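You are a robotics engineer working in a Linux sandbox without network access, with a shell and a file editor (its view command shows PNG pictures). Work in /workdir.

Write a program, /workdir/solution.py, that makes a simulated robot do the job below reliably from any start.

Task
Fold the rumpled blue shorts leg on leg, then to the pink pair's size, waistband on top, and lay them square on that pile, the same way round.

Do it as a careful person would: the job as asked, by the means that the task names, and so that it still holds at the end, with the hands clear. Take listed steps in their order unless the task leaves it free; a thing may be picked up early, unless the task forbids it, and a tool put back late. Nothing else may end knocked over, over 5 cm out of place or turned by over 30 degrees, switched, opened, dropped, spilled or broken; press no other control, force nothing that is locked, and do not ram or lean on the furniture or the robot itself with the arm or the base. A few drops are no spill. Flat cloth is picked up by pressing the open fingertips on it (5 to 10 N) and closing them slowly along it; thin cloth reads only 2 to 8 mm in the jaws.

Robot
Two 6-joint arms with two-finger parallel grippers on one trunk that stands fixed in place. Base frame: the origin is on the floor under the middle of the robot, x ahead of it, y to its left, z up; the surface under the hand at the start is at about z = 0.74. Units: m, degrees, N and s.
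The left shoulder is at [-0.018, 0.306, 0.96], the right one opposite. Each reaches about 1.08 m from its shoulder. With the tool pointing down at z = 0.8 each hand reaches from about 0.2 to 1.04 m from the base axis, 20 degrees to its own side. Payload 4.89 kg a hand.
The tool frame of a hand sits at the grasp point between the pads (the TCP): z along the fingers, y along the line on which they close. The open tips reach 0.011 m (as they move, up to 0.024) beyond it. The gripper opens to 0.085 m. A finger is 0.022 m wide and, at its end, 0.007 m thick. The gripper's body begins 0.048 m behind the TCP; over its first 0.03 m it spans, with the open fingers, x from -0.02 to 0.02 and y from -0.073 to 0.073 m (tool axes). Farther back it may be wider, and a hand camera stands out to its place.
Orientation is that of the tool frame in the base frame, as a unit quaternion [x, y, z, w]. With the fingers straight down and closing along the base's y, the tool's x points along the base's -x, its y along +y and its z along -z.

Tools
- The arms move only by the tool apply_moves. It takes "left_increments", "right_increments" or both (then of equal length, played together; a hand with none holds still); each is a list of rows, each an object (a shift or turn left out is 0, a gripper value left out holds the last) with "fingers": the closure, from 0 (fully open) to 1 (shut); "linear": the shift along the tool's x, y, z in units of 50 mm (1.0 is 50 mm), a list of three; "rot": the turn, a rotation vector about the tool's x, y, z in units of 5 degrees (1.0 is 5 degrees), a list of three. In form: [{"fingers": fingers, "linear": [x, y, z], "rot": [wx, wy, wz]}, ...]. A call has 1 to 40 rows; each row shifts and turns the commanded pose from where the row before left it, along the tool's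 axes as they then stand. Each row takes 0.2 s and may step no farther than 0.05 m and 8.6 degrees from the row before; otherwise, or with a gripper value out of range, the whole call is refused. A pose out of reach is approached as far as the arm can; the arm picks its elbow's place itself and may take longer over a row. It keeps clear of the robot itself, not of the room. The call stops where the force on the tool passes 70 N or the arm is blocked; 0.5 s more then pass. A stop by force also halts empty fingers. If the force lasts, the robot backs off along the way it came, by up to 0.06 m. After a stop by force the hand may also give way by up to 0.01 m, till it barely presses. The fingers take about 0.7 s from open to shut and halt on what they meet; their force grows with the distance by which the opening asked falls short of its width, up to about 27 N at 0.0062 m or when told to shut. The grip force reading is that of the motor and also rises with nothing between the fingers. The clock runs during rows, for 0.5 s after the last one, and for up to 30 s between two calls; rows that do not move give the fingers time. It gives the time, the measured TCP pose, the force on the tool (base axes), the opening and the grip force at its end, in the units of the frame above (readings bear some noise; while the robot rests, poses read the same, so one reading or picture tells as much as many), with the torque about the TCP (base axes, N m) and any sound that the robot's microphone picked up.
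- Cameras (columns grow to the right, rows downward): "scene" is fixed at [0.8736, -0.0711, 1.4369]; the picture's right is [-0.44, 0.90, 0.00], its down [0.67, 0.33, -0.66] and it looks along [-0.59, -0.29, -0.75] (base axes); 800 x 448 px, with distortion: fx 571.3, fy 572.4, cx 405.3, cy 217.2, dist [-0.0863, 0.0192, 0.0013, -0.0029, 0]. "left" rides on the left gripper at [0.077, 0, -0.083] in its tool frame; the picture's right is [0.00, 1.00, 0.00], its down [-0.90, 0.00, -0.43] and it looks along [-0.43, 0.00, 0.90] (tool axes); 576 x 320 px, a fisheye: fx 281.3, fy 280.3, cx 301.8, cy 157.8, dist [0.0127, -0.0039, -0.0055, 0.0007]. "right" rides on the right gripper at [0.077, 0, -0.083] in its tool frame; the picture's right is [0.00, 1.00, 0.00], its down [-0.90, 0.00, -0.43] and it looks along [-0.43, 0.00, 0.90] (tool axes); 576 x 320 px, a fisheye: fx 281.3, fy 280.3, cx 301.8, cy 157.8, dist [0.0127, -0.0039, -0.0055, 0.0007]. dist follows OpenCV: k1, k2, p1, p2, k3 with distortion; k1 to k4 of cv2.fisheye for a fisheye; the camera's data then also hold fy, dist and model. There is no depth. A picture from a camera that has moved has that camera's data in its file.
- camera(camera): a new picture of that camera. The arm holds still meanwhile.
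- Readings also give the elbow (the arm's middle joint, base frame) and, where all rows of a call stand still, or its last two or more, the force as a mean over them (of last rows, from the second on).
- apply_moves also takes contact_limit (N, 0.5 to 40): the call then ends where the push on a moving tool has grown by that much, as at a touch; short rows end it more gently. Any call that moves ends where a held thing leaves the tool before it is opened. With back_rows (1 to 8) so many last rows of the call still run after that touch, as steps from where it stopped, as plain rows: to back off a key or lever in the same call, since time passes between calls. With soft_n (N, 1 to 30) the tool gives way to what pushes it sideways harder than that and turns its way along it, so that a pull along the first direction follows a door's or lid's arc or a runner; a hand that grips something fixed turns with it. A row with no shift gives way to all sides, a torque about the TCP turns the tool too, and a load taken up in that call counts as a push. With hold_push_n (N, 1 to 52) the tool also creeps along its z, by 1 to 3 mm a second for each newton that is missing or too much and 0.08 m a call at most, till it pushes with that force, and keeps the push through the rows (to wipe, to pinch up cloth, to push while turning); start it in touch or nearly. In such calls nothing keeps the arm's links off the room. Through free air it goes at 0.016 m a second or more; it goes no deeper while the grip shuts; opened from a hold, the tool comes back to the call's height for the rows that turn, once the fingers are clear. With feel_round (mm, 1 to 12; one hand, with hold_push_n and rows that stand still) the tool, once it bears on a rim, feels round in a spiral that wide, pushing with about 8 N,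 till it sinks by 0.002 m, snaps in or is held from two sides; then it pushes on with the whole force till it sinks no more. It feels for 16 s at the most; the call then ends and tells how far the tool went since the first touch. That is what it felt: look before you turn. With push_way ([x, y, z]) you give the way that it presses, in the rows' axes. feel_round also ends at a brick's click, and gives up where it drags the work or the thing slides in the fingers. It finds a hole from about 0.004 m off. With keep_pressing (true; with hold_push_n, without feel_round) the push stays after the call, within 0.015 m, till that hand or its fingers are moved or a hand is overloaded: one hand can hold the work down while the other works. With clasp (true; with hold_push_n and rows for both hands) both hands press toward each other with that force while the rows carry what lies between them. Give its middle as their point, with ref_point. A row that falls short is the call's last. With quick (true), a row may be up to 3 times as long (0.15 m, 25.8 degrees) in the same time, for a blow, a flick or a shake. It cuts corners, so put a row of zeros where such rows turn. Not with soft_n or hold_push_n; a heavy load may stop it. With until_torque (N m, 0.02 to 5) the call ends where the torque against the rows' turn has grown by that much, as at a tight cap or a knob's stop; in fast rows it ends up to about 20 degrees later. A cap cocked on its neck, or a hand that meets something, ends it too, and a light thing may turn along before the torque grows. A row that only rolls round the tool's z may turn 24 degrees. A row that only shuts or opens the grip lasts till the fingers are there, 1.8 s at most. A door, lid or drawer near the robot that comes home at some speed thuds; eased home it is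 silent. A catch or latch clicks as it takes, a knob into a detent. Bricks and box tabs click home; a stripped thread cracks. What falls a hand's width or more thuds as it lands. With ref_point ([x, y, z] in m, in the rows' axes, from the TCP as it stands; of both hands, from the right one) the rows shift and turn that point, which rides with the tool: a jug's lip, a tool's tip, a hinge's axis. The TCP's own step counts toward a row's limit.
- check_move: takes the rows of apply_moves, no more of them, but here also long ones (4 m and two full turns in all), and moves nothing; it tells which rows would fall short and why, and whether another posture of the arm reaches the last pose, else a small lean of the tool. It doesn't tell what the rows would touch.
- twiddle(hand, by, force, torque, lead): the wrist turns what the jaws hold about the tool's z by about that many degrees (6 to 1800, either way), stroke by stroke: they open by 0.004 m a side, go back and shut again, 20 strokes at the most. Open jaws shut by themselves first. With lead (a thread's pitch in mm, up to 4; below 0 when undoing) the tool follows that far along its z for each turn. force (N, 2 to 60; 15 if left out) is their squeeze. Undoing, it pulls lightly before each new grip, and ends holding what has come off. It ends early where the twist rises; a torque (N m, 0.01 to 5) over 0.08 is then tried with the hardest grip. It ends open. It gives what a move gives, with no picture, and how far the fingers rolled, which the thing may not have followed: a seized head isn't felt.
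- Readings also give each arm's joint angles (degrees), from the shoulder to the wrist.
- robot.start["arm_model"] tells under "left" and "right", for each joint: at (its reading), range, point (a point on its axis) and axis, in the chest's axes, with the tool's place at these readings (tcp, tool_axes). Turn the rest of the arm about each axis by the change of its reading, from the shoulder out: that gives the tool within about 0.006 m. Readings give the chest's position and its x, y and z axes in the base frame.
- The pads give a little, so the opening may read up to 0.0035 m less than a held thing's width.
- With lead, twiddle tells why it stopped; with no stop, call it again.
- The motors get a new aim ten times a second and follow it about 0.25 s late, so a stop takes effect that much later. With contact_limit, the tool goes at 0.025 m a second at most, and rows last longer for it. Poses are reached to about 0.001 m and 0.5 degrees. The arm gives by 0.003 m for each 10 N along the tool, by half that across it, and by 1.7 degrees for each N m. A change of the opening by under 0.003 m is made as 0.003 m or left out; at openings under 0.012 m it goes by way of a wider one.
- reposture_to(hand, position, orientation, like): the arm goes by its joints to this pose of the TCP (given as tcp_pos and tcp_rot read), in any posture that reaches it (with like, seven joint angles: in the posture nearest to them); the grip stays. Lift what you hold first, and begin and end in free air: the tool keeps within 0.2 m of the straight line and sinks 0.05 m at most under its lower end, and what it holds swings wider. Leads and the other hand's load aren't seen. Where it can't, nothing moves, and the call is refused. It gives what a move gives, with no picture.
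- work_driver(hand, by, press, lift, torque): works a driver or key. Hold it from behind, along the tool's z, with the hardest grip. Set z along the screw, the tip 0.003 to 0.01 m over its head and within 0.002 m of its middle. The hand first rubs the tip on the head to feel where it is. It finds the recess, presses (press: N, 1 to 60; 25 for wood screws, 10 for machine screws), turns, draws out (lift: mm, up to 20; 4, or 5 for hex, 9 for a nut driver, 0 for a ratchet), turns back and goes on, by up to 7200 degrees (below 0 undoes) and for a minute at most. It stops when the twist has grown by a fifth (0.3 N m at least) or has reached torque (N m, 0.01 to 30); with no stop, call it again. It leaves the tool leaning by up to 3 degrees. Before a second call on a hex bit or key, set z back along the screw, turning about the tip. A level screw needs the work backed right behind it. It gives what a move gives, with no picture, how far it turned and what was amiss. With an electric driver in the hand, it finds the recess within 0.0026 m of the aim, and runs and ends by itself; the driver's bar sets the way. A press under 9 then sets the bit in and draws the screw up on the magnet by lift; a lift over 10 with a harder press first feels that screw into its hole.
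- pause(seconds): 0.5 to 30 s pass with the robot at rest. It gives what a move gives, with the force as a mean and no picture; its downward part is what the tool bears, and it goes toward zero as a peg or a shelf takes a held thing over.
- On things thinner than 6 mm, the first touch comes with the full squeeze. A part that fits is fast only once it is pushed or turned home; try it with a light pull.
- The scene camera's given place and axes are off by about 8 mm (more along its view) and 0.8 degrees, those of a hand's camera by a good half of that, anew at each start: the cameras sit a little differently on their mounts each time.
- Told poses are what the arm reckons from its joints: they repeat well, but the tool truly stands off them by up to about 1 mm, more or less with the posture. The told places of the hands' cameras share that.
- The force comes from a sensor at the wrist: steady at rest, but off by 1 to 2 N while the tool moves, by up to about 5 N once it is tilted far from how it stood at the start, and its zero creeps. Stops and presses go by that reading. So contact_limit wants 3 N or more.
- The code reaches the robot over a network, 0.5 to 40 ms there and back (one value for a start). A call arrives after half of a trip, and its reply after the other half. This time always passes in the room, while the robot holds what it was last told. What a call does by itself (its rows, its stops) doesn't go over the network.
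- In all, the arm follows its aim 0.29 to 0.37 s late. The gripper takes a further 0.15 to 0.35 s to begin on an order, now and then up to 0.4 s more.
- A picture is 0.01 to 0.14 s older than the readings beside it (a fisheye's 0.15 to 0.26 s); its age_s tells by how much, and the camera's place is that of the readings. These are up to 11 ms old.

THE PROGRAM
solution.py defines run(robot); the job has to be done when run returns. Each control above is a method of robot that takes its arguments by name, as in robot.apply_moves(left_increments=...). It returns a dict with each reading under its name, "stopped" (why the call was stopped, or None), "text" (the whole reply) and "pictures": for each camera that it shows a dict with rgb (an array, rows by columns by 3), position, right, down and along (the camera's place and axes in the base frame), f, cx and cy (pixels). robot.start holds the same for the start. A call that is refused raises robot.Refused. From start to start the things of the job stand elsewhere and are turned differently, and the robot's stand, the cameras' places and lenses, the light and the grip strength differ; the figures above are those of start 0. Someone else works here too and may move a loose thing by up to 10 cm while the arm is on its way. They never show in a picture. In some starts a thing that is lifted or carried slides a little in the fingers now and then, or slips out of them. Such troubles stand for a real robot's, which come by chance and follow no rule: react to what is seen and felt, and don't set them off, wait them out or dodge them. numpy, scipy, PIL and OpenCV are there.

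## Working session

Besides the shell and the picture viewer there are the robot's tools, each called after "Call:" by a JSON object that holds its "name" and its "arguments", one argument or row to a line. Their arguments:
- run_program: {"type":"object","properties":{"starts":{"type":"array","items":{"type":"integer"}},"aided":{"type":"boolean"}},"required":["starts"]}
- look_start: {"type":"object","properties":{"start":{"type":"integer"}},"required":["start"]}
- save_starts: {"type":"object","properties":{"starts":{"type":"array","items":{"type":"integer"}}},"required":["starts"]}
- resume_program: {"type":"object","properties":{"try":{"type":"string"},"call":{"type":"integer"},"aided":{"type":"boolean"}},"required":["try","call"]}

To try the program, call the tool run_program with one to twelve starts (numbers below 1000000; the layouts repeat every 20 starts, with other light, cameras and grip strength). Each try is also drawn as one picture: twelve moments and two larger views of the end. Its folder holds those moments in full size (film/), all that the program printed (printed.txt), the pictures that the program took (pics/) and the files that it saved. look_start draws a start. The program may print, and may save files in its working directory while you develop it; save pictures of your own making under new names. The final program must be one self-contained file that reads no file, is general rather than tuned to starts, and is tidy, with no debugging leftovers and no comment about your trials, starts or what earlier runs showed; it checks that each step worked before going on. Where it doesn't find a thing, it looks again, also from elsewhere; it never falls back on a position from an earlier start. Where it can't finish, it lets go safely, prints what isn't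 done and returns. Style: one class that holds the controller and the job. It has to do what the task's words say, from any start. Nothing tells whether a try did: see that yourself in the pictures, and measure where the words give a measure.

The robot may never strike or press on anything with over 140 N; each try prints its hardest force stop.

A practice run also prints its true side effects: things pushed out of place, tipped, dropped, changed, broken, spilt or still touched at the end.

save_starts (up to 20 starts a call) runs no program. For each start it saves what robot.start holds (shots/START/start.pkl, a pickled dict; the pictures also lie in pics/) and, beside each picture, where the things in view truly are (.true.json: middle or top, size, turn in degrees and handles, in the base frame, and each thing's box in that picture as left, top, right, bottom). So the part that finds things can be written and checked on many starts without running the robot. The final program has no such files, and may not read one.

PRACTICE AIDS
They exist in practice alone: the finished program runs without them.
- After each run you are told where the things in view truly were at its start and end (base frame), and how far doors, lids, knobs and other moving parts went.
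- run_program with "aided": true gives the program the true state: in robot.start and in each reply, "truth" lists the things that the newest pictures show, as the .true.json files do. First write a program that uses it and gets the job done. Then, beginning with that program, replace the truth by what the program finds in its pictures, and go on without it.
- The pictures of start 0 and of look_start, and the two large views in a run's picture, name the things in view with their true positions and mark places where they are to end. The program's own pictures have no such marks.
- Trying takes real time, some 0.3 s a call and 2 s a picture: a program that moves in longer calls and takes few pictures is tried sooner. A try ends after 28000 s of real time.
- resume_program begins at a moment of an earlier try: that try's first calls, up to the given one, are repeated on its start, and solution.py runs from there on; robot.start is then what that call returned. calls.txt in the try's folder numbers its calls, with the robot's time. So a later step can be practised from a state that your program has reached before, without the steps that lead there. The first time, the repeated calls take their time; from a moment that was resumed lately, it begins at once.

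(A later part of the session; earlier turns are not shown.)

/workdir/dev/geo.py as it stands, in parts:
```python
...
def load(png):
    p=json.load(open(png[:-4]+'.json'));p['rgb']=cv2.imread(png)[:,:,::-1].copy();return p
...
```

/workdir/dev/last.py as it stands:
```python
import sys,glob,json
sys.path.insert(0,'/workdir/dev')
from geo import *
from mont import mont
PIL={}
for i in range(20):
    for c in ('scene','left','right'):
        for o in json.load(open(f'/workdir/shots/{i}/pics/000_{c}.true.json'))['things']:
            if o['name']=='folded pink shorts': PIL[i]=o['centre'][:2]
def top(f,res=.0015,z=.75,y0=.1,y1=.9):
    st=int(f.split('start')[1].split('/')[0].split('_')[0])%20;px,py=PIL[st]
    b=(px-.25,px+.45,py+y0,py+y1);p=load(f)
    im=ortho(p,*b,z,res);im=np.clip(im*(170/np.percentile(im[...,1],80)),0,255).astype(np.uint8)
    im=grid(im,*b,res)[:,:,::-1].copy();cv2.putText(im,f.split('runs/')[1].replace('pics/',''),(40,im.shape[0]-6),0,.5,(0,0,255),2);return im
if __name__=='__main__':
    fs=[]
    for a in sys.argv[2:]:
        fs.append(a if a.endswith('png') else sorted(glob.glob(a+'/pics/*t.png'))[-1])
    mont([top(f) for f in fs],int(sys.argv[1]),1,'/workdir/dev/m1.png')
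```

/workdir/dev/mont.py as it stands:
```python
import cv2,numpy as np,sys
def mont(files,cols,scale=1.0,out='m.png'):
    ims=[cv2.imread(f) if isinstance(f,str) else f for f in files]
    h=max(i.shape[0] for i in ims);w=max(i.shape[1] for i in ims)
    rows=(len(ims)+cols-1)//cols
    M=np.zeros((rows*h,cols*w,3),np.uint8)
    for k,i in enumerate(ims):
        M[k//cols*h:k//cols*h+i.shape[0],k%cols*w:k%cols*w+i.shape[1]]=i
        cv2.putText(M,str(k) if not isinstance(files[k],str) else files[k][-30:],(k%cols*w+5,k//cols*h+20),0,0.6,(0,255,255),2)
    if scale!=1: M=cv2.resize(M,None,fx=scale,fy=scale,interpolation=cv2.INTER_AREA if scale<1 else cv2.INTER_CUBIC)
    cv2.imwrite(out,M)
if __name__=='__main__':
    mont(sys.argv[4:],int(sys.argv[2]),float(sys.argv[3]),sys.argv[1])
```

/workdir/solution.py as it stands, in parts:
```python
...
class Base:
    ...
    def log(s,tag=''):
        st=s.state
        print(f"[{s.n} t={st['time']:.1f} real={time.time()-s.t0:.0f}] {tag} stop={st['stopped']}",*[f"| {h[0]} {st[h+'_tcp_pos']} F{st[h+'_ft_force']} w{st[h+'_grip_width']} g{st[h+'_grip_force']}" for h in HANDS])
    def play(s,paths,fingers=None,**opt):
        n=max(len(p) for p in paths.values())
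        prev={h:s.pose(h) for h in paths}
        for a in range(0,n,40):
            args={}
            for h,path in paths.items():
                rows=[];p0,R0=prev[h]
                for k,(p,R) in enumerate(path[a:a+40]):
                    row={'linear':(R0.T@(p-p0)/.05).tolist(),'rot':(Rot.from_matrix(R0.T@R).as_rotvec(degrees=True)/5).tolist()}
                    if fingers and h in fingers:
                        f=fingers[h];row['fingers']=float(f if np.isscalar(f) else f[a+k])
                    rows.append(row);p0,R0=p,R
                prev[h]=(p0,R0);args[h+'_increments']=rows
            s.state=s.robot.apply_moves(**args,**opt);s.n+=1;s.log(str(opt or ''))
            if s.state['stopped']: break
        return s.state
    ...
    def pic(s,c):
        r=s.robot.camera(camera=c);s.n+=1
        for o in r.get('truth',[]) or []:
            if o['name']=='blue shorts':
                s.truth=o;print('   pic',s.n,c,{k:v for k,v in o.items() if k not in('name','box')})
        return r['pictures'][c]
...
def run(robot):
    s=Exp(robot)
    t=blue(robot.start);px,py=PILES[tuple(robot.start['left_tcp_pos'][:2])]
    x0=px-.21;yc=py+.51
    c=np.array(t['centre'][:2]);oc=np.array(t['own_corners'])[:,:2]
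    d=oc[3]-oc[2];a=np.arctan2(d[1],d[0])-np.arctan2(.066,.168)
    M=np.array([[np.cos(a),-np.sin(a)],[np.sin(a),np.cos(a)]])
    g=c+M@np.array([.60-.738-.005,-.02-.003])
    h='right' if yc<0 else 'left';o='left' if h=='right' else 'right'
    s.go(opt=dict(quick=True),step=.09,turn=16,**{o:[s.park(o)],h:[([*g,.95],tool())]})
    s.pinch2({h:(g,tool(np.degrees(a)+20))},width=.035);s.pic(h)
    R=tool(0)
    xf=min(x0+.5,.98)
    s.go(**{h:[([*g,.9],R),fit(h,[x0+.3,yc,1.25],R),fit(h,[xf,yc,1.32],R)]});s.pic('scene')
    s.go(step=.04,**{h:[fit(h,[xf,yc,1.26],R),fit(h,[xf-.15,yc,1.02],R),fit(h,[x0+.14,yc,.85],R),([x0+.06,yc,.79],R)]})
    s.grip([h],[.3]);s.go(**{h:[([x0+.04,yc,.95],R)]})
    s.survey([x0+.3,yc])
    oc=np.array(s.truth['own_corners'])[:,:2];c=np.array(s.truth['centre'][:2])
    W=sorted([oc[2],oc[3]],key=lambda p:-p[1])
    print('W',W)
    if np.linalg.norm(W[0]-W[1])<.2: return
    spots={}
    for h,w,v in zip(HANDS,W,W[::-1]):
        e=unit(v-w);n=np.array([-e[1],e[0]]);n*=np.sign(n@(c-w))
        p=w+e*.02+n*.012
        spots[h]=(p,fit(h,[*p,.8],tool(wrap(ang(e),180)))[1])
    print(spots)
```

View /workdir/dev/m1.png

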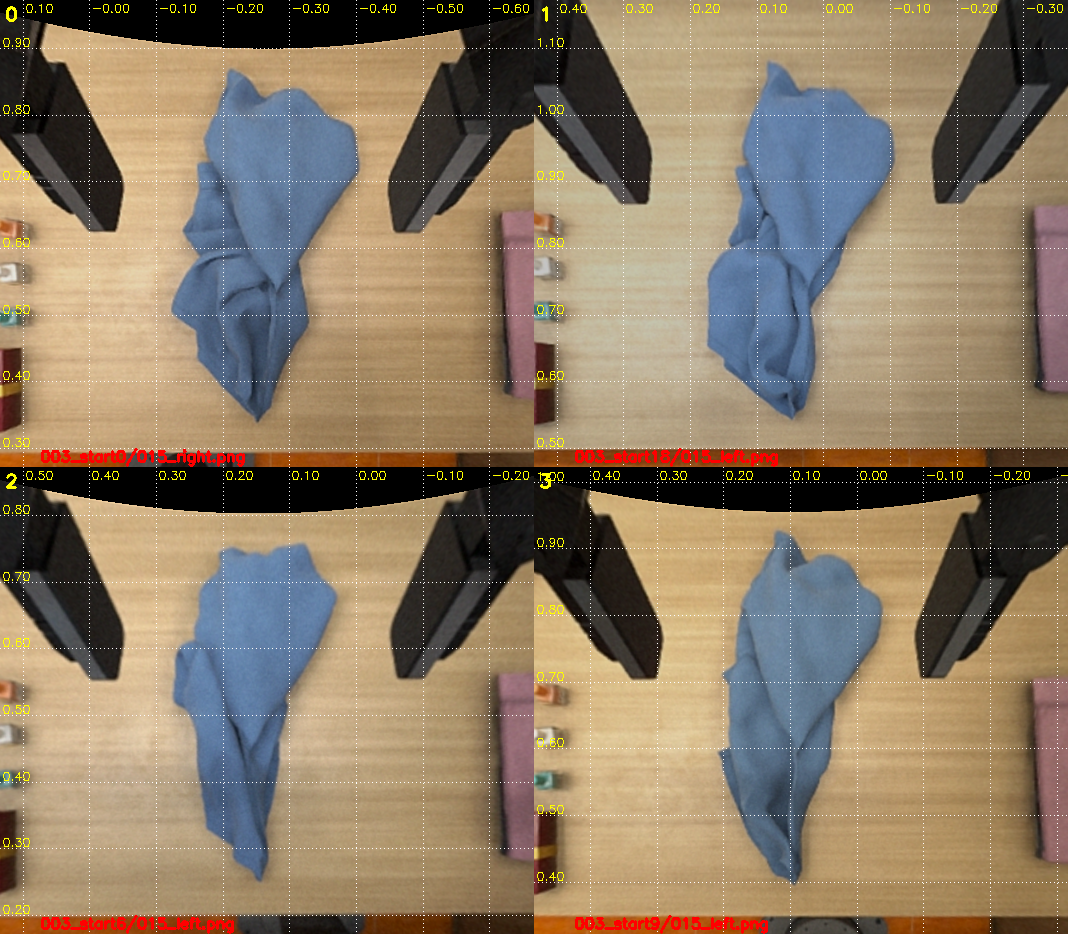

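```bash
cd /workdir
cat > dev/core.py <<'E'
import cv2
import numpy as np
from scipy import ndimage, optimize
from scipy.spatial.transform import Rotation as Rot

HANDS = ("left", "right")
SIDE = {"left": 1.0, "right": -1.0}
OTHER = {"left": "right", "right": "left"}
TABLE = 0.74
CELL = 0.002
JAW = 0.085
TIP = 0.023
STRETCHED = 0.80


def unit(v):
    return np.asarray(v, float) / (np.linalg.norm(v) + 1e-12)


def heading(v):
    return float(np.degrees(np.arctan2(v[1], v[0])))


def toward(angle):
    return np.array([np.cos(np.radians(angle)), np.sin(np.radians(angle))])


def left_of(v):
    return np.array([-v[1], v[0]])


def wrap(angle, period=360.0):
    return (angle + period / 2) % period - period / 2


def above(xy, height):
    return np.array([xy[0], xy[1], TABLE + height])


def tool(yaw=0.0, pitch=0.0, roll=0.0):
    """Fingers down; pitch swings them toward the heading `yaw`, roll to its left."""
    return Rot.from_euler("ZYX", [yaw, -pitch, roll], degrees=True).as_matrix() @ np.diag([-1.0, 1.0, -1.0])


def shoulder(hand):
    return np.array([0.06, 0.42 * SIDE[hand], 0.96])


def bearing(hand, p):
    return heading(np.asarray(p)[:2] - shoulder(hand)[:2])


def forearm_end(hand, p, R):
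    """Where the forearm meets the wrist when the tool has this pose."""
    wrist = p - 0.242 * R[:, 2]
    d = wrist - shoulder(hand)
    angle = heading(d) + SIDE[hand] * np.degrees(np.arcsin(min(0.134 / np.hypot(d[0], d[1]), 1.0)))
    across = np.append(left_of(toward(angle)), 0.0)
    return wrist - 0.1 * unit(np.cross(R[:, 2], across)) + 0.134 * SIDE[hand] * across


def extension(hand, p, R):
    return np.linalg.norm(forearm_end(hand, p, R) - shoulder(hand))


def leaned(hand, p, R):
    """The pose with the fingers leaned outward by as little as brings it into reach."""
    axis = np.append(-left_of(toward(bearing(hand, p))), 0.0)
    for lean in range(0, 101, 2):
        Q = Rot.from_rotvec(np.radians(lean) * axis).as_matrix() @ R
        if extension(hand, p, Q) < STRETCHED - 0.02:
            break
    return p, Q


def project(pic, points):
    """Pixels of base-frame points in a hand camera's fisheye picture, and their angle off its axis."""
    d = points - pic["position"]
    x, y, z = d @ pic["right"], d @ pic["down"], d @ pic["along"]
    r = np.hypot(x, y) + 1e-12
    angle = np.arctan2(r, z)
    bent = angle * np.polyval([*pic["dist"][3::-1], 1.0], angle ** 2) / r
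    return np.stack([pic["f"] * x * bent + pic["cx"], pic["fy"] * y * bent + pic["cy"]], -1), angle


def finger_mask(pic, p, R):
    """The pixels that the open fingers of the camera's own hand may cover."""
    mask = np.zeros(pic["rgb"].shape[:2], np.uint8)
    for s in (-1, 1):
        for xs, ys, zs in (((-0.016, 0.016), (0.037, 0.058), (-0.03, 0.016)),
                           ((-0.024, 0.024), (0.032, 0.072), (-0.05, -0.015)),
                           ((-0.024, 0.024), (0.0, 0.085), (-0.075, -0.04))):
            box = np.array([[x, s * y, z] for x in xs for y in ys for z in zs])
            cv2.fillConvexPoly(mask, cv2.convexHull(project(pic, p + box @ R.T)[0].astype(np.int32)), 1)
    return mask


class TopView:
    """Hand-camera pictures merged into a map of one level plane."""

    def __init__(self, pictures, low, high, height):
        self.low = np.asarray(low, float)
        xs, ys = (np.arange(a, b, CELL) for a, b in zip(low, high))
        self.xy = np.stack(np.meshgrid(xs, ys, indexing="ij"), -1)
        plane = np.dstack([self.xy, np.full(self.xy.shape[:2], TABLE + height)])
        total = np.zeros(plane.shape, np.float32)
        weights = np.zeros(plane.shape[:2], np.float32)
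        for pic in pictures:
            pixels, angle = project(pic, plane)
            pixels = pixels.astype(np.float32)
            seen = (cv2.remap(1 - pic["hidden"], pixels, None, cv2.INTER_NEAREST) > 0) & (angle < 0.98)
            weight = seen / np.sum((plane - pic["position"]) ** 2, -1) ** 4
            total += cv2.remap(pic["rgb"], pixels, None, cv2.INTER_LINEAR, borderMode=cv2.BORDER_REPLICATE) * weight[..., None]
            weights += weight
        self.seen = weights > 0
        self.rgb = total / np.maximum(weights, 1e-6)[..., None]

    def blue(self):
        rgb = cv2.GaussianBlur(self.rgb, (0, 0), 0.8)
        r, g, b = rgb.transpose(2, 0, 1)
        return largest((b - r) / (b + r + 10) > 0.08)


def largest(mask):
    mask = cv2.morphologyEx(mask.astype(np.uint8), cv2.MORPH_OPEN, np.ones((3, 3), np.uint8))
    labels, count = ndimage.label(mask)
    if count == 0:
        return mask > 0
    return ndimage.binary_fill_holes(labels == 1 + np.argmax(np.bincount(labels.ravel())[1:]))


class Shape:
    """The outline of a patch in a top view."""

    def __init__(self, view, mask):
        self.view, self.mask = view, mask
        self.points = view.xy[mask]
        self.area = len(self.points) * CELL ** 2
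        self.centre = self.points.mean(0)
        contour = max(cv2.findContours(mask.astype(np.uint8), cv2.RETR_EXTERNAL, cv2.CHAIN_APPROX_NONE)[0], key=len)
        self.outline = view.xy[contour[:, 0, 1], contour[:, 0, 0]]

    def near(self, p, radius):
        return self.points[np.linalg.norm(self.points - p, axis=1) < radius]

    def inward(self, p, radius=0.05):
        return unit(self.near(p, radius).mean(0) - p)

    def hull(self):
        return cv2.convexHull(self.outline.astype(np.float32))[:, 0].astype(float)

    def sharpest(self):
        return min(self.hull(), key=lambda p: len(self.near(p, 0.03)) / 0.03 ** 2 + len(self.near(p, 0.06)) / 0.06 ** 2)

    def extreme(self, direction):
        return self.outline[np.argmax(self.outline @ direction)]


class Core:
    def __init__(self, robot):
        self.robot = robot
        self.state = robot.start

    def note(self, *a):
        pass

    def pose(self, hand):
        return np.array(self.state[hand + "_tcp_pos"]), Rot.from_quat(self.state[hand + "_tcp_rot"]).as_matrix()

    def send(self, rows, **options):
        self.state = self.robot.apply_moves(**{h + "_increments": r for h, r in rows.items()}, **options)
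        return not self.state["stopped"]

    def move(self, goals, speed=0.22, opening=None, **options):
        """Takes the hands together through their lists of (position, orientation)."""
        step = speed * 0.2
        turn = 16.0 if step > 0.05 else 8.0
        if step > 0.05:
            options["quick"] = True
        at = {h: self.pose(h) for h in goals}
        rows = {h: [] for h in goals}
        for leg in zip(*goals.values()):
            to = dict(zip(goals, leg))
            shift = {h: to[h][0] - at[h][0] for h in goals}
            spin = {h: Rot.from_matrix(at[h][1].T @ to[h][1]).as_rotvec(degrees=True) for h in goals}
            n = int(max(max(np.linalg.norm(shift[h]) / step, np.linalg.norm(spin[h]) / turn) for h in goals)) + 1
            for h in goals:
                for i in range(n):
                    R = at[h][1] @ Rot.from_rotvec(spin[h] * i / n, degrees=True).as_matrix()
                    rows[h].append({"linear": (R.T @ shift[h] / n / 0.05).tolist(), "rot": (spin[h] / n / 5).tolist()})
                    if opening is not None:
                        rows[h][-1]["fingers"] = 1 - opening / JAW
            at = to
        count = len(next(iter(rows.values())))
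        return all(self.send({h: r[i:i + 40] for h, r in rows.items()}, **options) for i in range(0, count, 40))

    def picture(self, hand):
        pic = dict(self.robot.camera(camera=hand)["pictures"][hand])
        pic["hidden"] = finger_mask(pic, *self.pose(hand))
        return pic

    def look_pose(self, hand, xy, height):
        """A pose from which the hand's camera, that high over the table, has xy a little above its picture's middle."""
        for pitch in range(-20, 31, 2):
            R = tool(0, pitch)
            camera = above(xy, height) - [height * np.tan(np.radians(pitch + 23)), 0, 0]
            p = camera - R @ [0.077, 0, -0.083]
            if extension(hand, p, R) < STRETCHED - 0.01:
                break
        return p, R

    def survey(self, height=0.006):
        middle = np.array([self.near + 0.3, self.mid])
        self.move({h: [self.look_pose(h, middle + [0, 0.165 * SIDE[h]], 0.54)] for h in HANDS}, speed=0.45, opening=JAW)
        view = TopView([self.picture(h) for h in HANDS], (self.near - 0.05, self.mid - 0.65), (self.near + 0.68, self.mid + 0.4), height)
        return Shape(view, view.blue())

    def grasp_pose(self, hand, xy, jaws, free=0.0, later=0.0, base=0.0):
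        """The pose that sets the fingertips on xy, closing along the heading `jaws` give or take `free` degrees."""
        options = []
        for off in np.arange(-free, free + 1, 10.0):
            yaw = bearing(hand, xy) - later / 2 + wrap(jaws + 90 + off - bearing(hand, xy) + later / 2, 180)
            for pitch in range(-32, 33, 4):
                R = tool(yaw, pitch)
                p = above(xy, base + 0.003 + 0.011 * abs(np.sin(np.radians(pitch)))) - TIP * R[:, 2]
                over = max(extension(hand, p, R) - STRETCHED, 0)
                options.append((abs(pitch) + 0.7 * abs(off) + 1e4 * over, yaw, p, R))
        cost, yaw, p, R = min(options, key=lambda o: o[0])
        return {"p": p, "R": R, "yaw": yaw, "ok": cost < 200}

    def pinch(self, grasps, opening=0.04, press=7.0, hover=0.012):
        self.move({h: [leaned(h, g["p"] + [0, 0, 0.11] - 0.03 * g["R"][:, 2], g["R"])] for h, g in grasps.items()}, speed=0.45, opening=opening)
        self.move({h: [(g["p"] - hover * g["R"][:, 2], g["R"])] for h, g in grasps.items()}, speed=0.15)
        widths = [opening] * 6 + list(np.arange(opening - 0.006, 0.0125, -0.006)) + [0.0] * 3
        self.send({h: [{"fingers": 1 - w / JAW} for w in widths] for h in grasps}, hold_push_n=press)

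    def holds(self, hand):
        return self.state[hand + "_grip_width"] > 0.0008

    def release(self, hands, opening=0.045):
        self.send({h: [{"fingers": 1 - opening / JAW}] for h in hands})
        self.move({h: [leaned(h, self.pose(h)[0] + [0, 0, 0.07] - 0.03 * self.pose(h)[1][:, 2], self.pose(h)[1])] for h in hands})
E
cat > dev/dbg.py <<'E'

import time as _t
class Spy:
    def __init__(s,robot):
        s.r=robot;s.start=robot.start;s.Refused=robot.Refused;s.n=0;s.t0=_t.time();s.f=open('log.txt','w',buffering=1);s.truth=None;s.things={}
        s.tr(robot.start)
    def tr(s,st):
        for o in st.get('truth') or []:
            s.things[o['name']]=o
            if o['name']=='blue shorts':
                s.truth=o;print('    T',o.get('own_corners'),o.get('neck'),o.get('lies_open'),'top',o.get('top_z'),{k:v for k,v in o.items() if k not in('name','box','own_corners','neck','lies_open','top_z','corners','centre')} or '',file=s.f)
    def __getattr__(s,name):
        def call(**k):
            st=getattr(s.r,name)(**k);s.n+=1
            o={a:(len(b) if a.endswith('ments') else b) for a,b in k.items()}
            o=' '.join(f"{a.replace('_increments','')}={b}" for a,b in o.items())
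            extra=[l[:150] for l in st['text'].split('\n') if any(w in l for w in('reach','stopped','sound','short','slip','clear','heard'))]
            if name=='camera': print(f'[{s.n}] camera {o}',file=s.f)
            else: print(f"[{s.n} t={st.get('time',0):.1f} r={_t.time()-s.t0:.0f}] {o}",*[f"| {h[0]} {np.round(st[h+'_tcp_pos'],3).tolist()} F{st[h+'_ft_force']} w{st[h+'_grip_width']*1000:.1f} g{st[h+'_grip_force']:.0f}" for h in HANDS if h+'_increments' in k or name=='pause'],*extra,file=s.f)
            s.tr(st);return st
        return call
def show(job,shape,tag,pts=(),lines=()):
    v=shape.view;im=np.clip(v.rgb*(170/np.percentile(v.rgb[...,1][v.seen],80)),0,255).astype(np.uint8)[::-1,::-1,::-1].copy()
    H,W=im.shape[:2];px=lambda p:(int(round(W-1-(p[1]-v.low[1])/CELL)),int(round(H-1-(p[0]-v.low[0])/CELL)))
    for p in shape.outline[::3]: im[px(p)[::-1]]=(255,255,255)
    for l in lines: cv2.polylines(im,[np.array([px(p) for p in l])],True,(0,255,255),1)
    t=job.robot.truth
    if t and 'own_corners' in t:
        for n,p in zip(['H','H','W','W','n'],t['own_corners']+[t['neck']]): cv2.circle(im,px(p),2,(0,0,255),-1);cv2.putText(im,n,px(p),0,.4,(0,0,255),1)
    for p in pts: cv2.circle(im,px(p),4,(0,255,0),1)
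    cv2.putText(im,f'{job.robot.n} {tag}',(3,H-5),0,.5,(0,255,255),1)
    cv2.imwrite(f'v{job.robot.n:03d}_{tag.split()[0]}.png',im)
E
cat > dev/e3.py <<'E'
class Job(Core):
    def note(self,*a): print('  #',*a,file=self.robot.f)
    def trail(self,hand,yaw,length):
        s=SIDE[hand];x=self.near+0.19
        top=length+0.04
        y0=self.mid-s*0.2
        R=tool(yaw)
        while extension(hand,*leaned(hand,above((x,y0),top),R))>STRETCHED-.02: y0+=s*.01
        y1=self.mid+s*0.30
        p=self.pose(hand)[0]
        a=above((x,y0),top)
        self.move({hand:[leaned(hand,p+[0,0,.12],R)]+[leaned(hand,p+(a-p)*[t,t,0]+[0,0,.12+(a[2]-p[2]-.12)*t],R) for t in(.33,.66,1)]})
        self.state=self.robot.pause(seconds=1.0)
        self.robot.camera(camera=hand)
        if not self.holds(hand): return None
        b=above((x,y1),max(top-0.8*abs(y1-y0),.15))
        self.move({hand:[leaned(hand,a+(b-a)*[t,t,t**1.15],R) for t in np.linspace(0,1,7)[1:]]},speed=.18)
        o=OTHER[hand]
        self.move({o:[self.look_pose(o,(x,y0-s*.03),.42)]},speed=.45,opening=JAW)
        view=TopView([self.picture(o)],(self.near-.05,self.mid-.65),(self.near+.68,self.mid+.4),.008)
        m=view.blue()&((y1-view.xy[...,1])*s>.05)
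        sh=Shape(view,largest(m))
        tip=sh.outline[np.argmax(np.linalg.norm(sh.outline-(b[:2]+[0,s*.1]),axis=1))]
        n=sh.inward(tip)
        show(self,sh,'tail',[tip+n*.022])
        return tip,n
    def aside(self,hand):
        return above((.45,self.mid+.45 if hand=='left' else self.mid-.4),.4),tool()
    def two(self,shape,corners,inset=.022):
        best=None
        for pair in (corners,corners[::-1]):
            turn=wrap(90-heading(pair[0]-pair[1]))
            gs={}
            for h,c in zip(HANDS,pair):
                n=shape.inward(c);gs[h]=self.grasp_pose(h,c+n*inset,heading(n)+90,free=90,later=turn)
            cost=abs(turn)+1000*sum(not g['ok'] for g in gs.values())
            if best is None or cost<best[0]: best=cost,gs
        return best[1]
    def spread(self,yaws,start,most,drop=.47):
        P={h:self.pose(h)[0] for h in HANDS}
        d=P['left']-P['right'];c=(P['left']+P['right'])/2;a0=heading(d);turn=wrap(90-a0);w0=np.linalg.norm(d[:2])
        x=self.near+.27;goal=above((x,self.mid),drop+.07)
        def poses(c,w,t=1.,dz=0.):
            e=np.append(toward(a0+turn*t)*w,dz)/2
            return {h:leaned(h,c+SIDE[h]*e,tool(yaws[h]+turn*t)) for h in HANDS}
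        def go(seq,**k): return self.move({h:[q[h] for q in seq] for h in HANDS},**k)
        go([poses(c+(goal-c)*[t,t,u],w0+(start-w0)*u,t,d[2]*(1-u)) for t,u in((0,.2),(.25,.45),(.5,.7),(.75,.9),(1,1))])
        w=start
        self.send({h:[{}]*3 for h in HANDS})
        pull=lambda:(self.state['right_mean force'][1]-self.state['left_mean force'][1])/2
        f0=pull()
        while w<most and all(map(self.holds,HANDS)):
            w+=.02;q=poses(goal,w);go([q],speed=.11);self.send({h:[{}]*2 for h in HANDS})
            self.note('stretch',round(w,3),round(pull()-f0,2))
            if pull()-f0>2.5: break
        self.robot.camera(camera='scene')
        if not all(map(self.holds,HANDS)): return None
        self.poses,self.go=poses,go
        return w
    def lay(self,w,drop=.47):
        poses,go=self.poses,self.go
        x1=self.near+.05;x0=x1+.52;w=min(w-.015,.6)
        while max(extension(h,*q) for h,q in poses(above((x0,self.mid),drop+.04),w).items())>STRETCHED-.02: x0-=.01
        a=above((x0,self.mid),drop+.04);b=above((x1,self.mid-.01),.035)
        go([poses(a,w)],speed=.18)
        self.state=self.robot.pause(seconds=.6)
        go([poses(a+(b-a)*t,w-(.03*t if w>.5 else 0)) for t in np.linspace(0,1,8)[1:]],speed=.2)
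        self.release(HANDS)
    def job(self):
        sh=self.survey(.015);tip=sh.sharpest();n=sh.inward(tip);show(self,sh,'heap',[tip])
        hand='left'
        g=self.grasp_pose(hand,tip+.022*n,heading(n)+90,free=90)
        if not g['ok']: hand='right';g=self.grasp_pose(hand,tip+.022*n,heading(n)+90,free=90)
        self.move({OTHER[hand]:[self.aside(OTHER[hand])]},speed=.45)
        self.pinch({hand:g});yaws={hand:g['yaw']}
        for k in range(2):
            tip,n=self.trail(hand,yaws[hand],[.56,.67][k])
            o=OTHER[hand];g=self.grasp_pose(o,tip+.022*n,heading(n)+90,free=90);yaws[o]=g['yaw']
            self.pinch({o:g})
            if k==0:
                p=self.pose(hand)[0];self.move({hand:[leaned(hand,p-[0,SIDE[hand]*.12,0.03],self.pose(hand)[1])]})
                self.release([hand],JAW);self.move({hand:[self.aside(hand)]},speed=.45);hand=o
        w=self.spread(yaws,.5,.72)
        if not w: return
        self.lay(w)
        sh=self.survey();show(self,sh,f'long w={w:.2f} a={sh.area:.3f}')
def run(robot):
    robot=Spy(robot);j=Job(robot)
    px,py=robot.things['folded pink shorts']['centre'][:2]
    j.near,j.mid=px-.21,py+.50
    j.job()
E
cat dev/core.py dev/dbg.py dev/e3.py > solution.py; python3 -c "
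import sys;sys.path.insert(0,'/workdir')
from solution import *
import pickle
ims=[]
for i in range(0,20,2):
    s=pickle.load(open(f'shots/{i}/start.pkl','rb'))
    h=HANDS[i//2%2];p=s['pictures'][h]
    m=finger_mask(p,np.array(s[h+'_tcp_pos']),Rot.from_quat(s[h+'_tcp_rot']).as_matrix())
    im=p['rgb'][:,:,::-1].copy();im[m>0,1]=150;ims.append(im[160:]);print(p['f'],p['cx'],p['cy'],p['model'])
from dev.mont import mont
mont(ims,2,.8,'dev/m1.png')
"
```

```text
281.3 301.8 157.8 fisheye
281.3 301.8 157.8 fisheye
281.3 301.8 157.8 fisheye
281.3 301.8 157.8 fisheye
281.3 301.8 157.8 fisheye
281.3 301.8 157.8 fisheye
281.3 301.8 157.8 fisheye
281.3 301.8 157.8 fisheye
281.3 301.8 157.8 fisheye
281.3 301.8 157.8 fisheye
```

View /workdir/dev/m1.png

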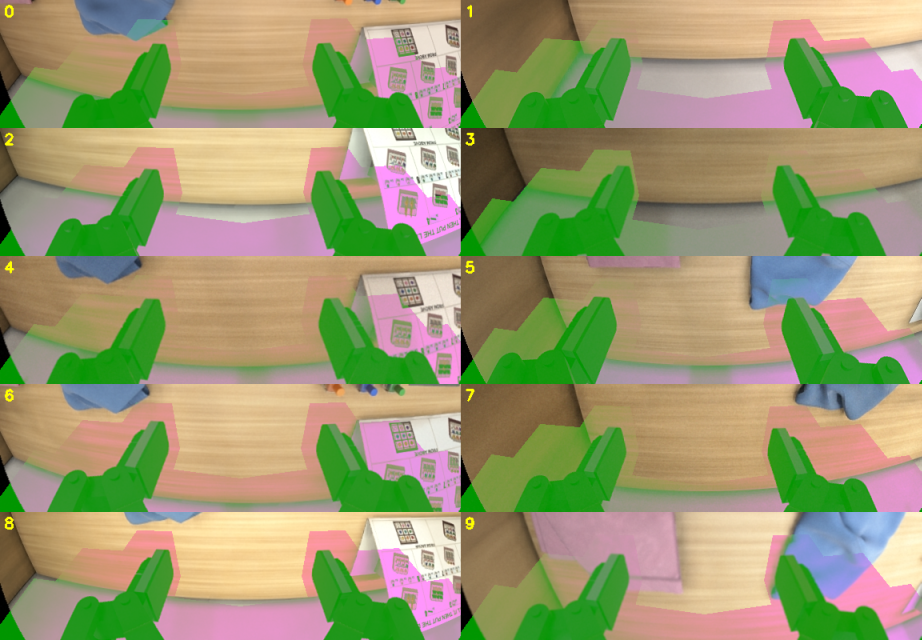

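Call:
{"name": "run_program", "arguments": {
  "starts": [0,18,6,9,4,7],
  "aided": true
}}

```text
start 0: the program ran to its end; ended at 97 s after 56 calls; force stops 0; side effects: none; picture: runs/004_start0/film.png
truly, at the start (base frame, m): blue shorts middle [0.58, -0.301, 0.762], its own corners (two of the hem, then the upper outer ends) [[0.577, -0.32, 0.741], [0.613, -0.212, 0.741], [0.501, -0.314, 0.778], [0.668, -0.246, 0.741]], the middle of its top edge [0.614, -0.246, 0.741], 28% lying open; white miniature middle [0.569, 0.107, 0.768], turned -84.0 degrees; teal miniature middle [0.505, 0.107, 0.768], turned -86.0 degrees; orange miniature middle [0.633, 0.107, 0.768], turned -95.0 degrees; folded pink shorts middle [0.522, -0.766, 0.764], turned -89.0 degrees; red miniature middle [0.569, 0.171, 0.768], turned -89.0 degrees; purple miniature middle [0.505, 0.171, 0.768], turned -91.0 degrees; folded grey shorts middle [0.504, -0.781, 0.748], turned -91.0 degrees; blue miniature middle [0.633, 0.171, 0.768], turned -87.0 degrees; ribboned lid middle [0.402, 0.17, 0.769], turned 0.0 degrees; pink miniature middle [0.569, 0.235, 0.768], turned -94.0 degrees; yellow miniature middle [0.505, 0.235, 0.768], turned -96.0 degrees; green miniature middle [0.633, 0.235, 0.768], turned -92.0 degrees
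truly, at the end (base frame, m): blue shorts middle [0.565, -0.264, 0.746], its own corners (two of the hem, then the upper outer ends) [[0.338, -0.581, 0.756], [0.437, 0.062, 0.768], [0.758, -0.056, 0.75], [0.794, -0.436, 0.751]], the middle of its top edge [0.782, -0.247, 0.745], 74% lying open

start 18: the program ran to its end; ended at 99 s after 56 calls; force stops 0; side effects: none; picture: runs/004_start18/film.png
truly, at the start (base frame, m): blue shorts middle [0.738, 0.023, 0.762], its own corners (two of the hem, then the upper outer ends) [[0.735, 0.004, 0.741], [0.773, 0.111, 0.741], [0.659, 0.011, 0.778], [0.827, 0.077, 0.741]], the middle of its top edge [0.773, 0.077, 0.741], 28% lying open; folded pink shorts middle [0.722, -0.466, 0.764], turned -89.0 degrees; folded grey shorts middle [0.704, -0.481, 0.748], turned -91.0 degrees; ribboned lid middle [0.602, 0.47, 0.769], turned 0.0 degrees; teal miniature middle [0.705, 0.407, 0.768], turned -86.0 degrees
truly, at the end (base frame, m): blue shorts middle [0.765, 0.031, 0.748], its own corners (two of the hem, then the upper outer ends) [[0.578, 0.3, 0.742], [0.571, -0.272, 0.767], [0.979, -0.141, 0.744], [0.989, 0.203, 0.753]], the middle of its top edge [0.971, 0.014, 0.741], 76% lying open

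start 6: the program ran to its end; ended at 105 s after 54 calls; force stops 0; side effects: none; picture: runs/004_start6/film.png
truly, at the start (base frame, m): blue shorts middle [0.515, 0.039, 0.762], its own corners (two of the hem, then the upper outer ends) [[0.511, 0.02, 0.741], [0.554, 0.125, 0.741], [0.436, 0.031, 0.778], [0.606, 0.088, 0.741]], the middle of its top edge [0.552, 0.091, 0.741], 28% lying open; orange miniature middle [0.533, 0.507, 0.768], turned -95.0 degrees; white miniature middle [0.469, 0.507, 0.768], turned -84.0 degrees; blue miniature middle [0.533, 0.571, 0.768], turned -87.0 degrees; teal miniature middle [0.405, 0.507, 0.768], turned -86.0 degrees; red miniature middle [0.469, 0.571, 0.768], turned -89.0 degrees; folded pink shorts middle [0.422, -0.366, 0.764], turned -89.0 degrees; purple miniature middle [0.405, 0.571, 0.768], turned -91.0 degrees; green miniature middle [0.533, 0.635, 0.768], turned -92.0 degrees; folded grey shorts middle [0.404, -0.381, 0.748], turned -91.0 degrees; pink miniature middle [0.469, 0.635, 0.768], turned -94.0 degrees
truly, at the end (base frame, m): blue shorts middle [0.477, 0.142, 0.748], its own corners (two of the hem, then the upper outer ends) [[0.327, 0.437, 0.741], [0.3, -0.171, 0.76], [0.674, -0.042, 0.741], [0.71, 0.295, 0.75]], the middle of its top edge [0.657, 0.125, 0.741], 72% lying open

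start 9: the program crashed; ended at 19 s after 10 calls; force stops 0; side effects: none; picture: runs/004_start9/film.png
truly, at the start (base frame, m): blue shorts middle [0.622, 0.051, 0.762], its own corners (two of the hem, then the upper outer ends) [[0.622, 0.031, 0.741], [0.645, 0.142, 0.741], [0.546, 0.028, 0.778], [0.703, 0.115, 0.741]], the middle of its top edge [0.649, 0.108, 0.741], 28% lying open; folded pink shorts middle [0.572, -0.416, 0.764], turned -89.0 degrees; orange miniature middle [0.683, 0.457, 0.768], turned -95.0 degrees; folded grey shorts middle [0.554, -0.431, 0.748], turned -91.0 degrees; white miniature middle [0.619, 0.457, 0.768], turned -84.0 degrees; teal miniature middle [0.555, 0.457, 0.768], turned -86.0 degrees; blue miniature middle [0.683, 0.521, 0.768], turned -87.0 degrees; red miniature middle [0.619, 0.521, 0.768], turned -89.0 degrees; purple miniature middle [0.555, 0.521, 0.768], turned -91.0 degrees; green miniature middle [0.683, 0.585, 0.768], turned -92.0 degrees; ribboned lid middle [0.452, 0.52, 0.769], turned 0.0 degrees; pink miniature middle [0.619, 0.585, 0.768], turned -94.0 degrees; yellow miniature middle [0.555, 0.585, 0.768], turned -96.0 degrees
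truly, at the end (base frame, m): blue shorts middle [0.621, 0.05, 0.761], its own corners (two of the hem, then the upper outer ends) [[0.621, 0.031, 0.741], [0.645, 0.142, 0.741], [0.544, 0.028, 0.777], [0.703, 0.115, 0.741]], the middle of its top edge [0.649, 0.108, 0.741], 28% lying open; folded pink shorts middle [0.572, -0.416, 0.764], turned -89.0 degrees; folded grey shorts middle [0.554, -0.431, 0.748], turned -91.0 degrees
Traceback (most recent call last):
  File "solution.py", line 365, in run
    j.job()
    ~~~~~^^
  File "solution.py", line 351, in job
    tip,n=self.trail(hand,yaws[hand],[.56,.67][k])
    ^^^^^
TypeError: cannot unpack non-iterable NoneType object

start 4: the program ran to its end; ended at 91 s after 52 calls; force stops 0; side effects: none; picture: runs/004_start4/film.png
truly, at the start (base frame, m): blue shorts middle [0.452, -0.114, 0.762], its own corners (two of the hem, then the upper outer ends) [[0.455, -0.133, 0.741], [0.459, -0.019, 0.741], [0.381, -0.149, 0.778], [0.52, -0.036, 0.741]], the middle of its top edge [0.469, -0.052, 0.741], 28% lying open; orange miniature middle [0.533, 0.307, 0.768], turned -95.0 degrees; white miniature middle [0.469, 0.307, 0.768], turned -84.0 degrees; folded pink shorts middle [0.422, -0.566, 0.764], turned -89.0 degrees; teal miniature middle [0.405, 0.307, 0.768], turned -86.0 degrees; blue miniature middle [0.533, 0.371, 0.768], turned -87.0 degrees; folded grey shorts middle [0.404, -0.581, 0.748], turned -91.0 degrees; red miniature middle [0.469, 0.371, 0.768], turned -89.0 degrees; purple miniature middle [0.405, 0.371, 0.768], turned -91.0 degrees; green miniature middle [0.533, 0.435, 0.768], turned -92.0 degrees; pink miniature middle [0.469, 0.435, 0.768], turned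 -94.0 degrees
truly, at the end (base frame, m): blue shorts middle [0.458, -0.013, 0.747], its own corners (two of the hem, then the upper outer ends) [[0.403, 0.246, 0.764], [0.284, -0.371, 0.743], [0.705, -0.131, 0.748], [0.576, 0.222, 0.754]], the middle of its top edge [0.644, 0.055, 0.741], 69% lying open

start 7: the program ran to its end; ended at 96 s after 52 calls; force stops 0; side effects: none; picture: runs/004_start7/film.png
truly, at the start (base frame, m): blue shorts middle [0.664, 0.021, 0.762], its own corners (two of the hem, then the upper outer ends) [[0.653, 0.005, 0.741], [0.731, 0.088, 0.741], [0.587, 0.042, 0.778], [0.767, 0.034, 0.741]], the middle of its top edge [0.717, 0.056, 0.741], 28% lying open; folded pink shorts middle [0.622, -0.466, 0.764], turned -89.0 degrees; folded grey shorts middle [0.604, -0.481, 0.748], turned -91.0 degrees; teal miniature middle [0.605, 0.407, 0.768], turned -86.0 degrees; white miniature middle [0.669, 0.407, 0.768], turned -84.0 degrees; ribboned lid middle [0.502, 0.47, 0.769], turned 0.0 degrees; orange miniature middle [0.733, 0.407, 0.768], turned -95.0 degrees; purple miniature middle [0.605, 0.471, 0.768], turned -91.0 degrees
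truly, at the end (base frame, m): blue shorts middle [0.582, 0.094, 0.748], its own corners (two of the hem, then the upper outer ends) [[0.545, 0.351, 0.75], [0.47, -0.278, 0.768], [0.812, 0.023, 0.746], [0.636, 0.353, 0.752]], the middle of its top edge [0.723, 0.193, 0.741], 56% lying open
```

```bash
cd /workdir; grep -v "^    T" runs/004_start0/log.txt | cut -c1-230; grep -v "^    T" runs/004_start9/log.txt | cut -c1-230 | tail -6; grep -h -i "reach\|stopped" runs/004*/log.txt | cut -c1-320; python3 dev/mont.py dev/m1.png 4 0.75 runs/004_start{0,18,6,4,7,9}/v*.png
```

```text
[1 t=1.4 r=1] left=3 right=3 quick=True | l [0.532, -0.1, 1.186] F[-0.3, 0.1, -0.1] w85.3 g0 | r [0.628, -0.431, 1.176] F[0.2, 0.0, -1.1] w85.3 g0
[2] camera camera=left
[3] camera camera=right
[4 t=3.0 r=3] left=4 quick=True | l [0.45, 0.183, 1.14] F[-0.2, -0.3, 0.3] w85.3 g0
[5 t=4.6 r=4] right=4 quick=True | r [0.712, -0.414, 0.907] F[-0.2, -0.5, 0.6] w40.3 g0
[6 t=6.2 r=6] right=5 | r [0.711, -0.416, 0.778] F[-1.0, -0.8, 0.5] w40.3 g0
[7 t=11.0 r=30] right=13 hold_push_n=7.0 | r [0.712, -0.416, 0.77] F[0.9, -0.3, 7.1] w6.1 g20
[8 t=15.2 r=53] right=18 | r [0.503, -0.065, 1.339] F[-0.3, -0.6, -2.7] w5.8 g18
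[9 t=16.8 r=59] seconds=1.0 | l [0.45, 0.183, 1.14] F[-0.3, -0.1, 0.1] w85.3 g0 | r [0.504, -0.065, 1.338] F[-0.2, -1.1, -2.4] w5.8 g18
[10] camera camera=right
[11 t=21.6 r=83] right=21 | r [0.498, -0.566, 0.939] F[0.1, 0.6, -0.3] w5.8 g18
[12 t=23.0 r=89] left=3 quick=True | l [0.524, -0.037, 1.056] F[0.1, 1.0, -0.1] w85.3 g0
[13] camera camera=left
[14 t=25.3 r=99] left=8 quick=True | l [0.505, -0.15, 0.907] F[0.2, 0.1, 0.1] w39.6 g0
[15 t=27.0 r=105] left=5 | l [0.505, -0.149, 0.778] F[-0.1, 0.0, 0.7] w40.0 g0
[16 t=35.4 r=157] left=13 hold_push_n=7.0 | l [0.505, -0.149, 0.769] F[-0.4, 0.4, 8.1] w1.4 g26
[17 t=36.6 r=164] right=3 | r [0.499, -0.446, 0.908] F[0.2, -0.6, -1.0] w5.8 g18
[18 t=38.5 r=173] right=1 | r [0.499, -0.446, 0.908] F[0.3, -0.5, -0.2] w85.3 g0
[19 t=39.7 r=179] right=3 | r [0.498, -0.446, 1.009] F[-0.2, -0.4, -0.3] w85.3 g0
[20 t=41.1 r=186] right=3 quick=True | r [0.45, -0.665, 1.14] F[0.3, 0.1, 0.2] w85.3 g0
[21 t=45.9 r=210] left=21 | l [0.505, -0.396, 1.446] F[-1.0, -3.1, -5.2] w1.4 g26
[22 t=47.4 r=214] seconds=1.0 | l [0.505, -0.397, 1.446] F[-1.3, -2.7, -5.6] w1.4 g27 | r [0.45, -0.665, 1.14] F[0.0, -0.2, 0.4] w85.3 g0
[23] camera camera=left
[24 t=51.9 r=240] left=19 | l [0.503, 0.035, 1.107] F[-0.1, -0.5, -0.5] w1.4 g26
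[25 t=53.3 r=246] right=3 quick=True | r [0.524, -0.425, 1.055] F[0.0, 0.3, -0.6] w85.3 g0
[26] camera camera=right
[27 t=55.2 r=255] right=6 quick=True | r [0.574, -0.368, 0.906] F[-0.7, -0.9, -0.5] w40.3 g0
[28 t=56.8 r=261] right=5 | r [0.574, -0.368, 0.778] F[0.0, 0.0, 0.3] w40.3 g0
[29 t=61.8 r=281] right=13 hold_push_n=7.0 | r [0.575, -0.368, 0.766] F[-0.9, -0.3, 6.7] w4.3 g17
[30 t=65.7 r=315] left=16 right=16 | l [0.582, -0.016, 1.28] F[-0.2, -0.9, -1.1] w1.4 g26 | r [0.586, -0.516, 1.278] F[0.2, 0.4, -2.0] w3.2 g27
[31 t=66.9 r=324] left=3 right=3 | l [0.583, -0.015, 1.28] F[0.1, -0.7, -1.3] w1.4 g26 | r [0.586, -0.516, 1.277] F[-0.5, 0.8, -1.4] w3.2 g27
[32 t=67.7 r=330] left=1 right=1 | l [0.582, -0.007, 1.28] F[0.4, -1.1, -1.2] w1.4 g26 | r [0.582, -0.526, 1.28] F[0.1, 0.4, -1.3] w3.2 g27
[33 t=68.8 r=337] left=2 right=2 | l [0.582, -0.007, 1.28] F[-0.2, -1.0, -1.6] w1.4 g26 | r [0.582, -0.526, 1.28] F[0.0, 0.1, -0.9] w3.2 g27
  # stretch 0.52 0.1
[34 t=69.6 r=342] left=1 right=1 | l [0.582, 0.005, 1.28] F[0.3, -1.0, -1.3] w1.4 g26 | r [0.581, -0.536, 1.28] F[0.0, 0.4, -1.7] w3.2 g27
[35 t=70.6 r=349] left=2 right=2 | l [0.582, 0.004, 1.28] F[0.2, -1.1, -1.4] w1.4 g27 | r [0.582, -0.536, 1.28] F[-0.1, 0.5, -2.0] w3.2 g27
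  # stretch 0.54 0.11
[36 t=71.4 r=353] left=1 right=1 | l [0.582, 0.014, 1.281] F[-0.1, -0.7, -1.2] w1.4 g26 | r [0.582, -0.546, 1.28] F[-0.1, 1.0, -1.6] w3.2 g26
[37 t=72.5 r=356] left=2 right=2 | l [0.582, 0.014, 1.28] F[0.0, -1.0, -1.3] w1.4 g26 | r [0.582, -0.546, 1.28] F[-0.2, 0.7, -1.3] w3.2 g26
  # stretch 0.56 0.34
[38 t=73.3 r=360] left=1 right=1 | l [0.582, 0.024, 1.28] F[0.1, -1.3, -0.9] w1.4 g26 | r [0.583, -0.556, 1.28] F[-0.2, 1.2, -0.9] w3.2 g27
[39 t=74.3 r=363] left=2 right=2 | l [0.583, 0.024, 1.279] F[0.2, -1.4, -1.2] w1.4 g26 | r [0.583, -0.556, 1.28] F[-0.1, 1.1, -1.5] w3.2 g26
  # stretch 0.58 0.55
[40 t=75.3 r=366] left=1 right=1 | l [0.581, 0.034, 1.28] F[0.2, -1.5, -1.1] w1.4 g26 | r [0.582, -0.567, 1.28] F[0.0, 1.5, -1.6] w3.2 g27
[41 t=76.3 r=370] left=2 right=2 | l [0.581, 0.034, 1.28] F[0.3, -1.6, -1.3] w1.4 g27 | r [0.582, -0.566, 1.281] F[0.2, 1.5, -1.3] w3.2 g27
  # stretch 0.6 1.0
[42 t=77.2 r=372] left=1 right=1 | l [0.583, 0.044, 1.28] F[0.2, -2.0, -1.5] w1.4 g26 | r [0.582, -0.576, 1.28] F[0.0, 2.1, -1.4] w3.2 g27
[43 t=78.2 r=375] left=2 right=2 | l [0.583, 0.044, 1.28] F[0.0, -2.0, -1.3] w1.4 g27 | r [0.582, -0.576, 1.28] F[-0.3, 2.0, -1.5] w3.2 g27
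  # stretch 0.62 1.39
[44 t=79.0 r=378] left=1 right=1 | l [0.582, 0.054, 1.28] F[0.4, -2.6, -1.0] w1.4 g27 | r [0.582, -0.586, 1.28] F[0.2, 2.4, -1.0] w3.2 g27
[45 t=80.1 r=382] left=2 right=2 | l [0.582, 0.054, 1.28] F[0.3, -2.7, -1.0] w1.4 g27 | r [0.582, -0.586, 1.28] F[0.1, 2.3, -1.0] w3.2 g26
  # stretch 0.64 1.86
[46 t=80.9 r=384] left=1 right=1 | l [0.582, 0.064, 1.28] F[0.1, -3.1, -0.8] w1.4 g27 | r [0.582, -0.596, 1.279] F[-0.3, 3.4, -1.5] w3.2 g27
[47 t=81.9 r=387] left=2 right=2 | l [0.581, 0.064, 1.281] F[0.1, -3.7, -1.2] w1.4 g27 | r [0.582, -0.596, 1.279] F[-0.3, 3.7, -1.4] w3.2 g27
  # stretch 0.66 2.79
[48] camera camera=scene
[49 t=84.5 r=401] left=9 right=9 | l [0.882, 0.034, 1.249] F[0.1, -3.4, -2.1] w1.4 g26 | r [0.882, -0.568, 1.25] F[0.4, 0.6, 0.1] w3.2 g27
[50 t=85.6 r=407] seconds=0.6 | l [0.883, 0.034, 1.249] F[0.1, -3.0, -2.1] w1.4 g27 | r [0.882, -0.568, 1.25] F[0.5, 1.1, -0.3] w3.2 g27
[51 t=90.4 r=427] left=21 right=21 | l [0.363, 0.008, 0.774] F[1.2, -0.2, 0.6] w1.4 g26 | r [0.363, -0.561, 0.776] F[0.6, 0.3, 0.6] w3.2 g27
[52 t=92.5 r=434] left=1 right=1 | l [0.362, 0.008, 0.774] F[0.3, -0.1, -0.1] w45.4 g0 | r [0.363, -0.561, 0.776] F[0.0, -0.1, 0.0] w45.4 g0
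[53 t=93.7 r=438] left=3 right=3 | l [0.363, 0.008, 0.874] F[0.3, 0.5, -0.3] w45.4 g0 | r [0.363, -0.561, 0.875] F[0.3, 0.5, -0.2] w45.4 g0
[54 t=97.0 r=440] left=9 right=9 quick=True | l [0.534, -0.102, 1.186] F[0.0, 0.5, -0.2] w85.3 g0 | r [0.629, -0.434, 1.176] F[0.0, 0.3, -0.4] w85.3 g0
[55] camera camera=left
[56] camera camera=right
[5 t=5.2 r=6] left=5 quick=True | l [0.491, -0.001, 0.906] F[0.4, -0.1, 0.3] w40.5 g0
[6 t=6.9 r=9] left=5 | l [0.49, -0.002, 0.778] F[0.4, 0.0, 0.2] w40.5 g0
[7 t=16.2 r=47] left=13 hold_push_n=7.0 | l [0.49, -0.002, 0.767] F[-0.1, -0.5, 7.2] w6.9 g3
[8 t=17.7 r=54] left=15 | l [0.496, -0.011, 0.923] F[0.1, -0.2, 0.0] w0.0 g13 stopped in row 5 (left hand): the held thing left the tool; the commanded pose is now the measured one
[9 t=19.2 r=56] seconds=1.0 | l [0.496, -0.012, 0.923] F[-0.1, -0.5, 0.1] w0.0 g12 | r [0.449, -0.315, 1.14] F[0.4, -0.9, -0.6] w85.3 g0
[10] camera camera=left
[47 t=86.4 r=350] left=21 right=21 | l [0.288, 0.207, 0.798] F[1.0, -0.6, 1.0] w2.9 g8 | r [0.308, -0.361, 0.817] F[0.5, 0.3, 0.0] w1.9 g19 right hand out of reach, approached as far as the arm can: row 20 (row 20: the arm would meet the robot's body; short by 0.028 m and 0.0 degrees)
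[49 t=99.1 r=407] left=21 right=21 | l [0.314, 0.411, 0.82] F[-0.5, -0.3, 0.0] w2.1 g35 | r [0.288, -0.16, 0.796] F[0.8, 0.6, -0.2] w2.5 g35 left hand out of reach, approached as far as the arm can: row 20 (row 20: the arm would meet the robot's body; short by 0.034 m and 0.0 degrees)
[8 t=17.7 r=54] left=15 | l [0.496, -0.011, 0.923] F[0.1, -0.2, 0.0] w0.0 g13 stopped in row 5 (left hand): the held thing left the tool; the commanded pose is now the measured one
```

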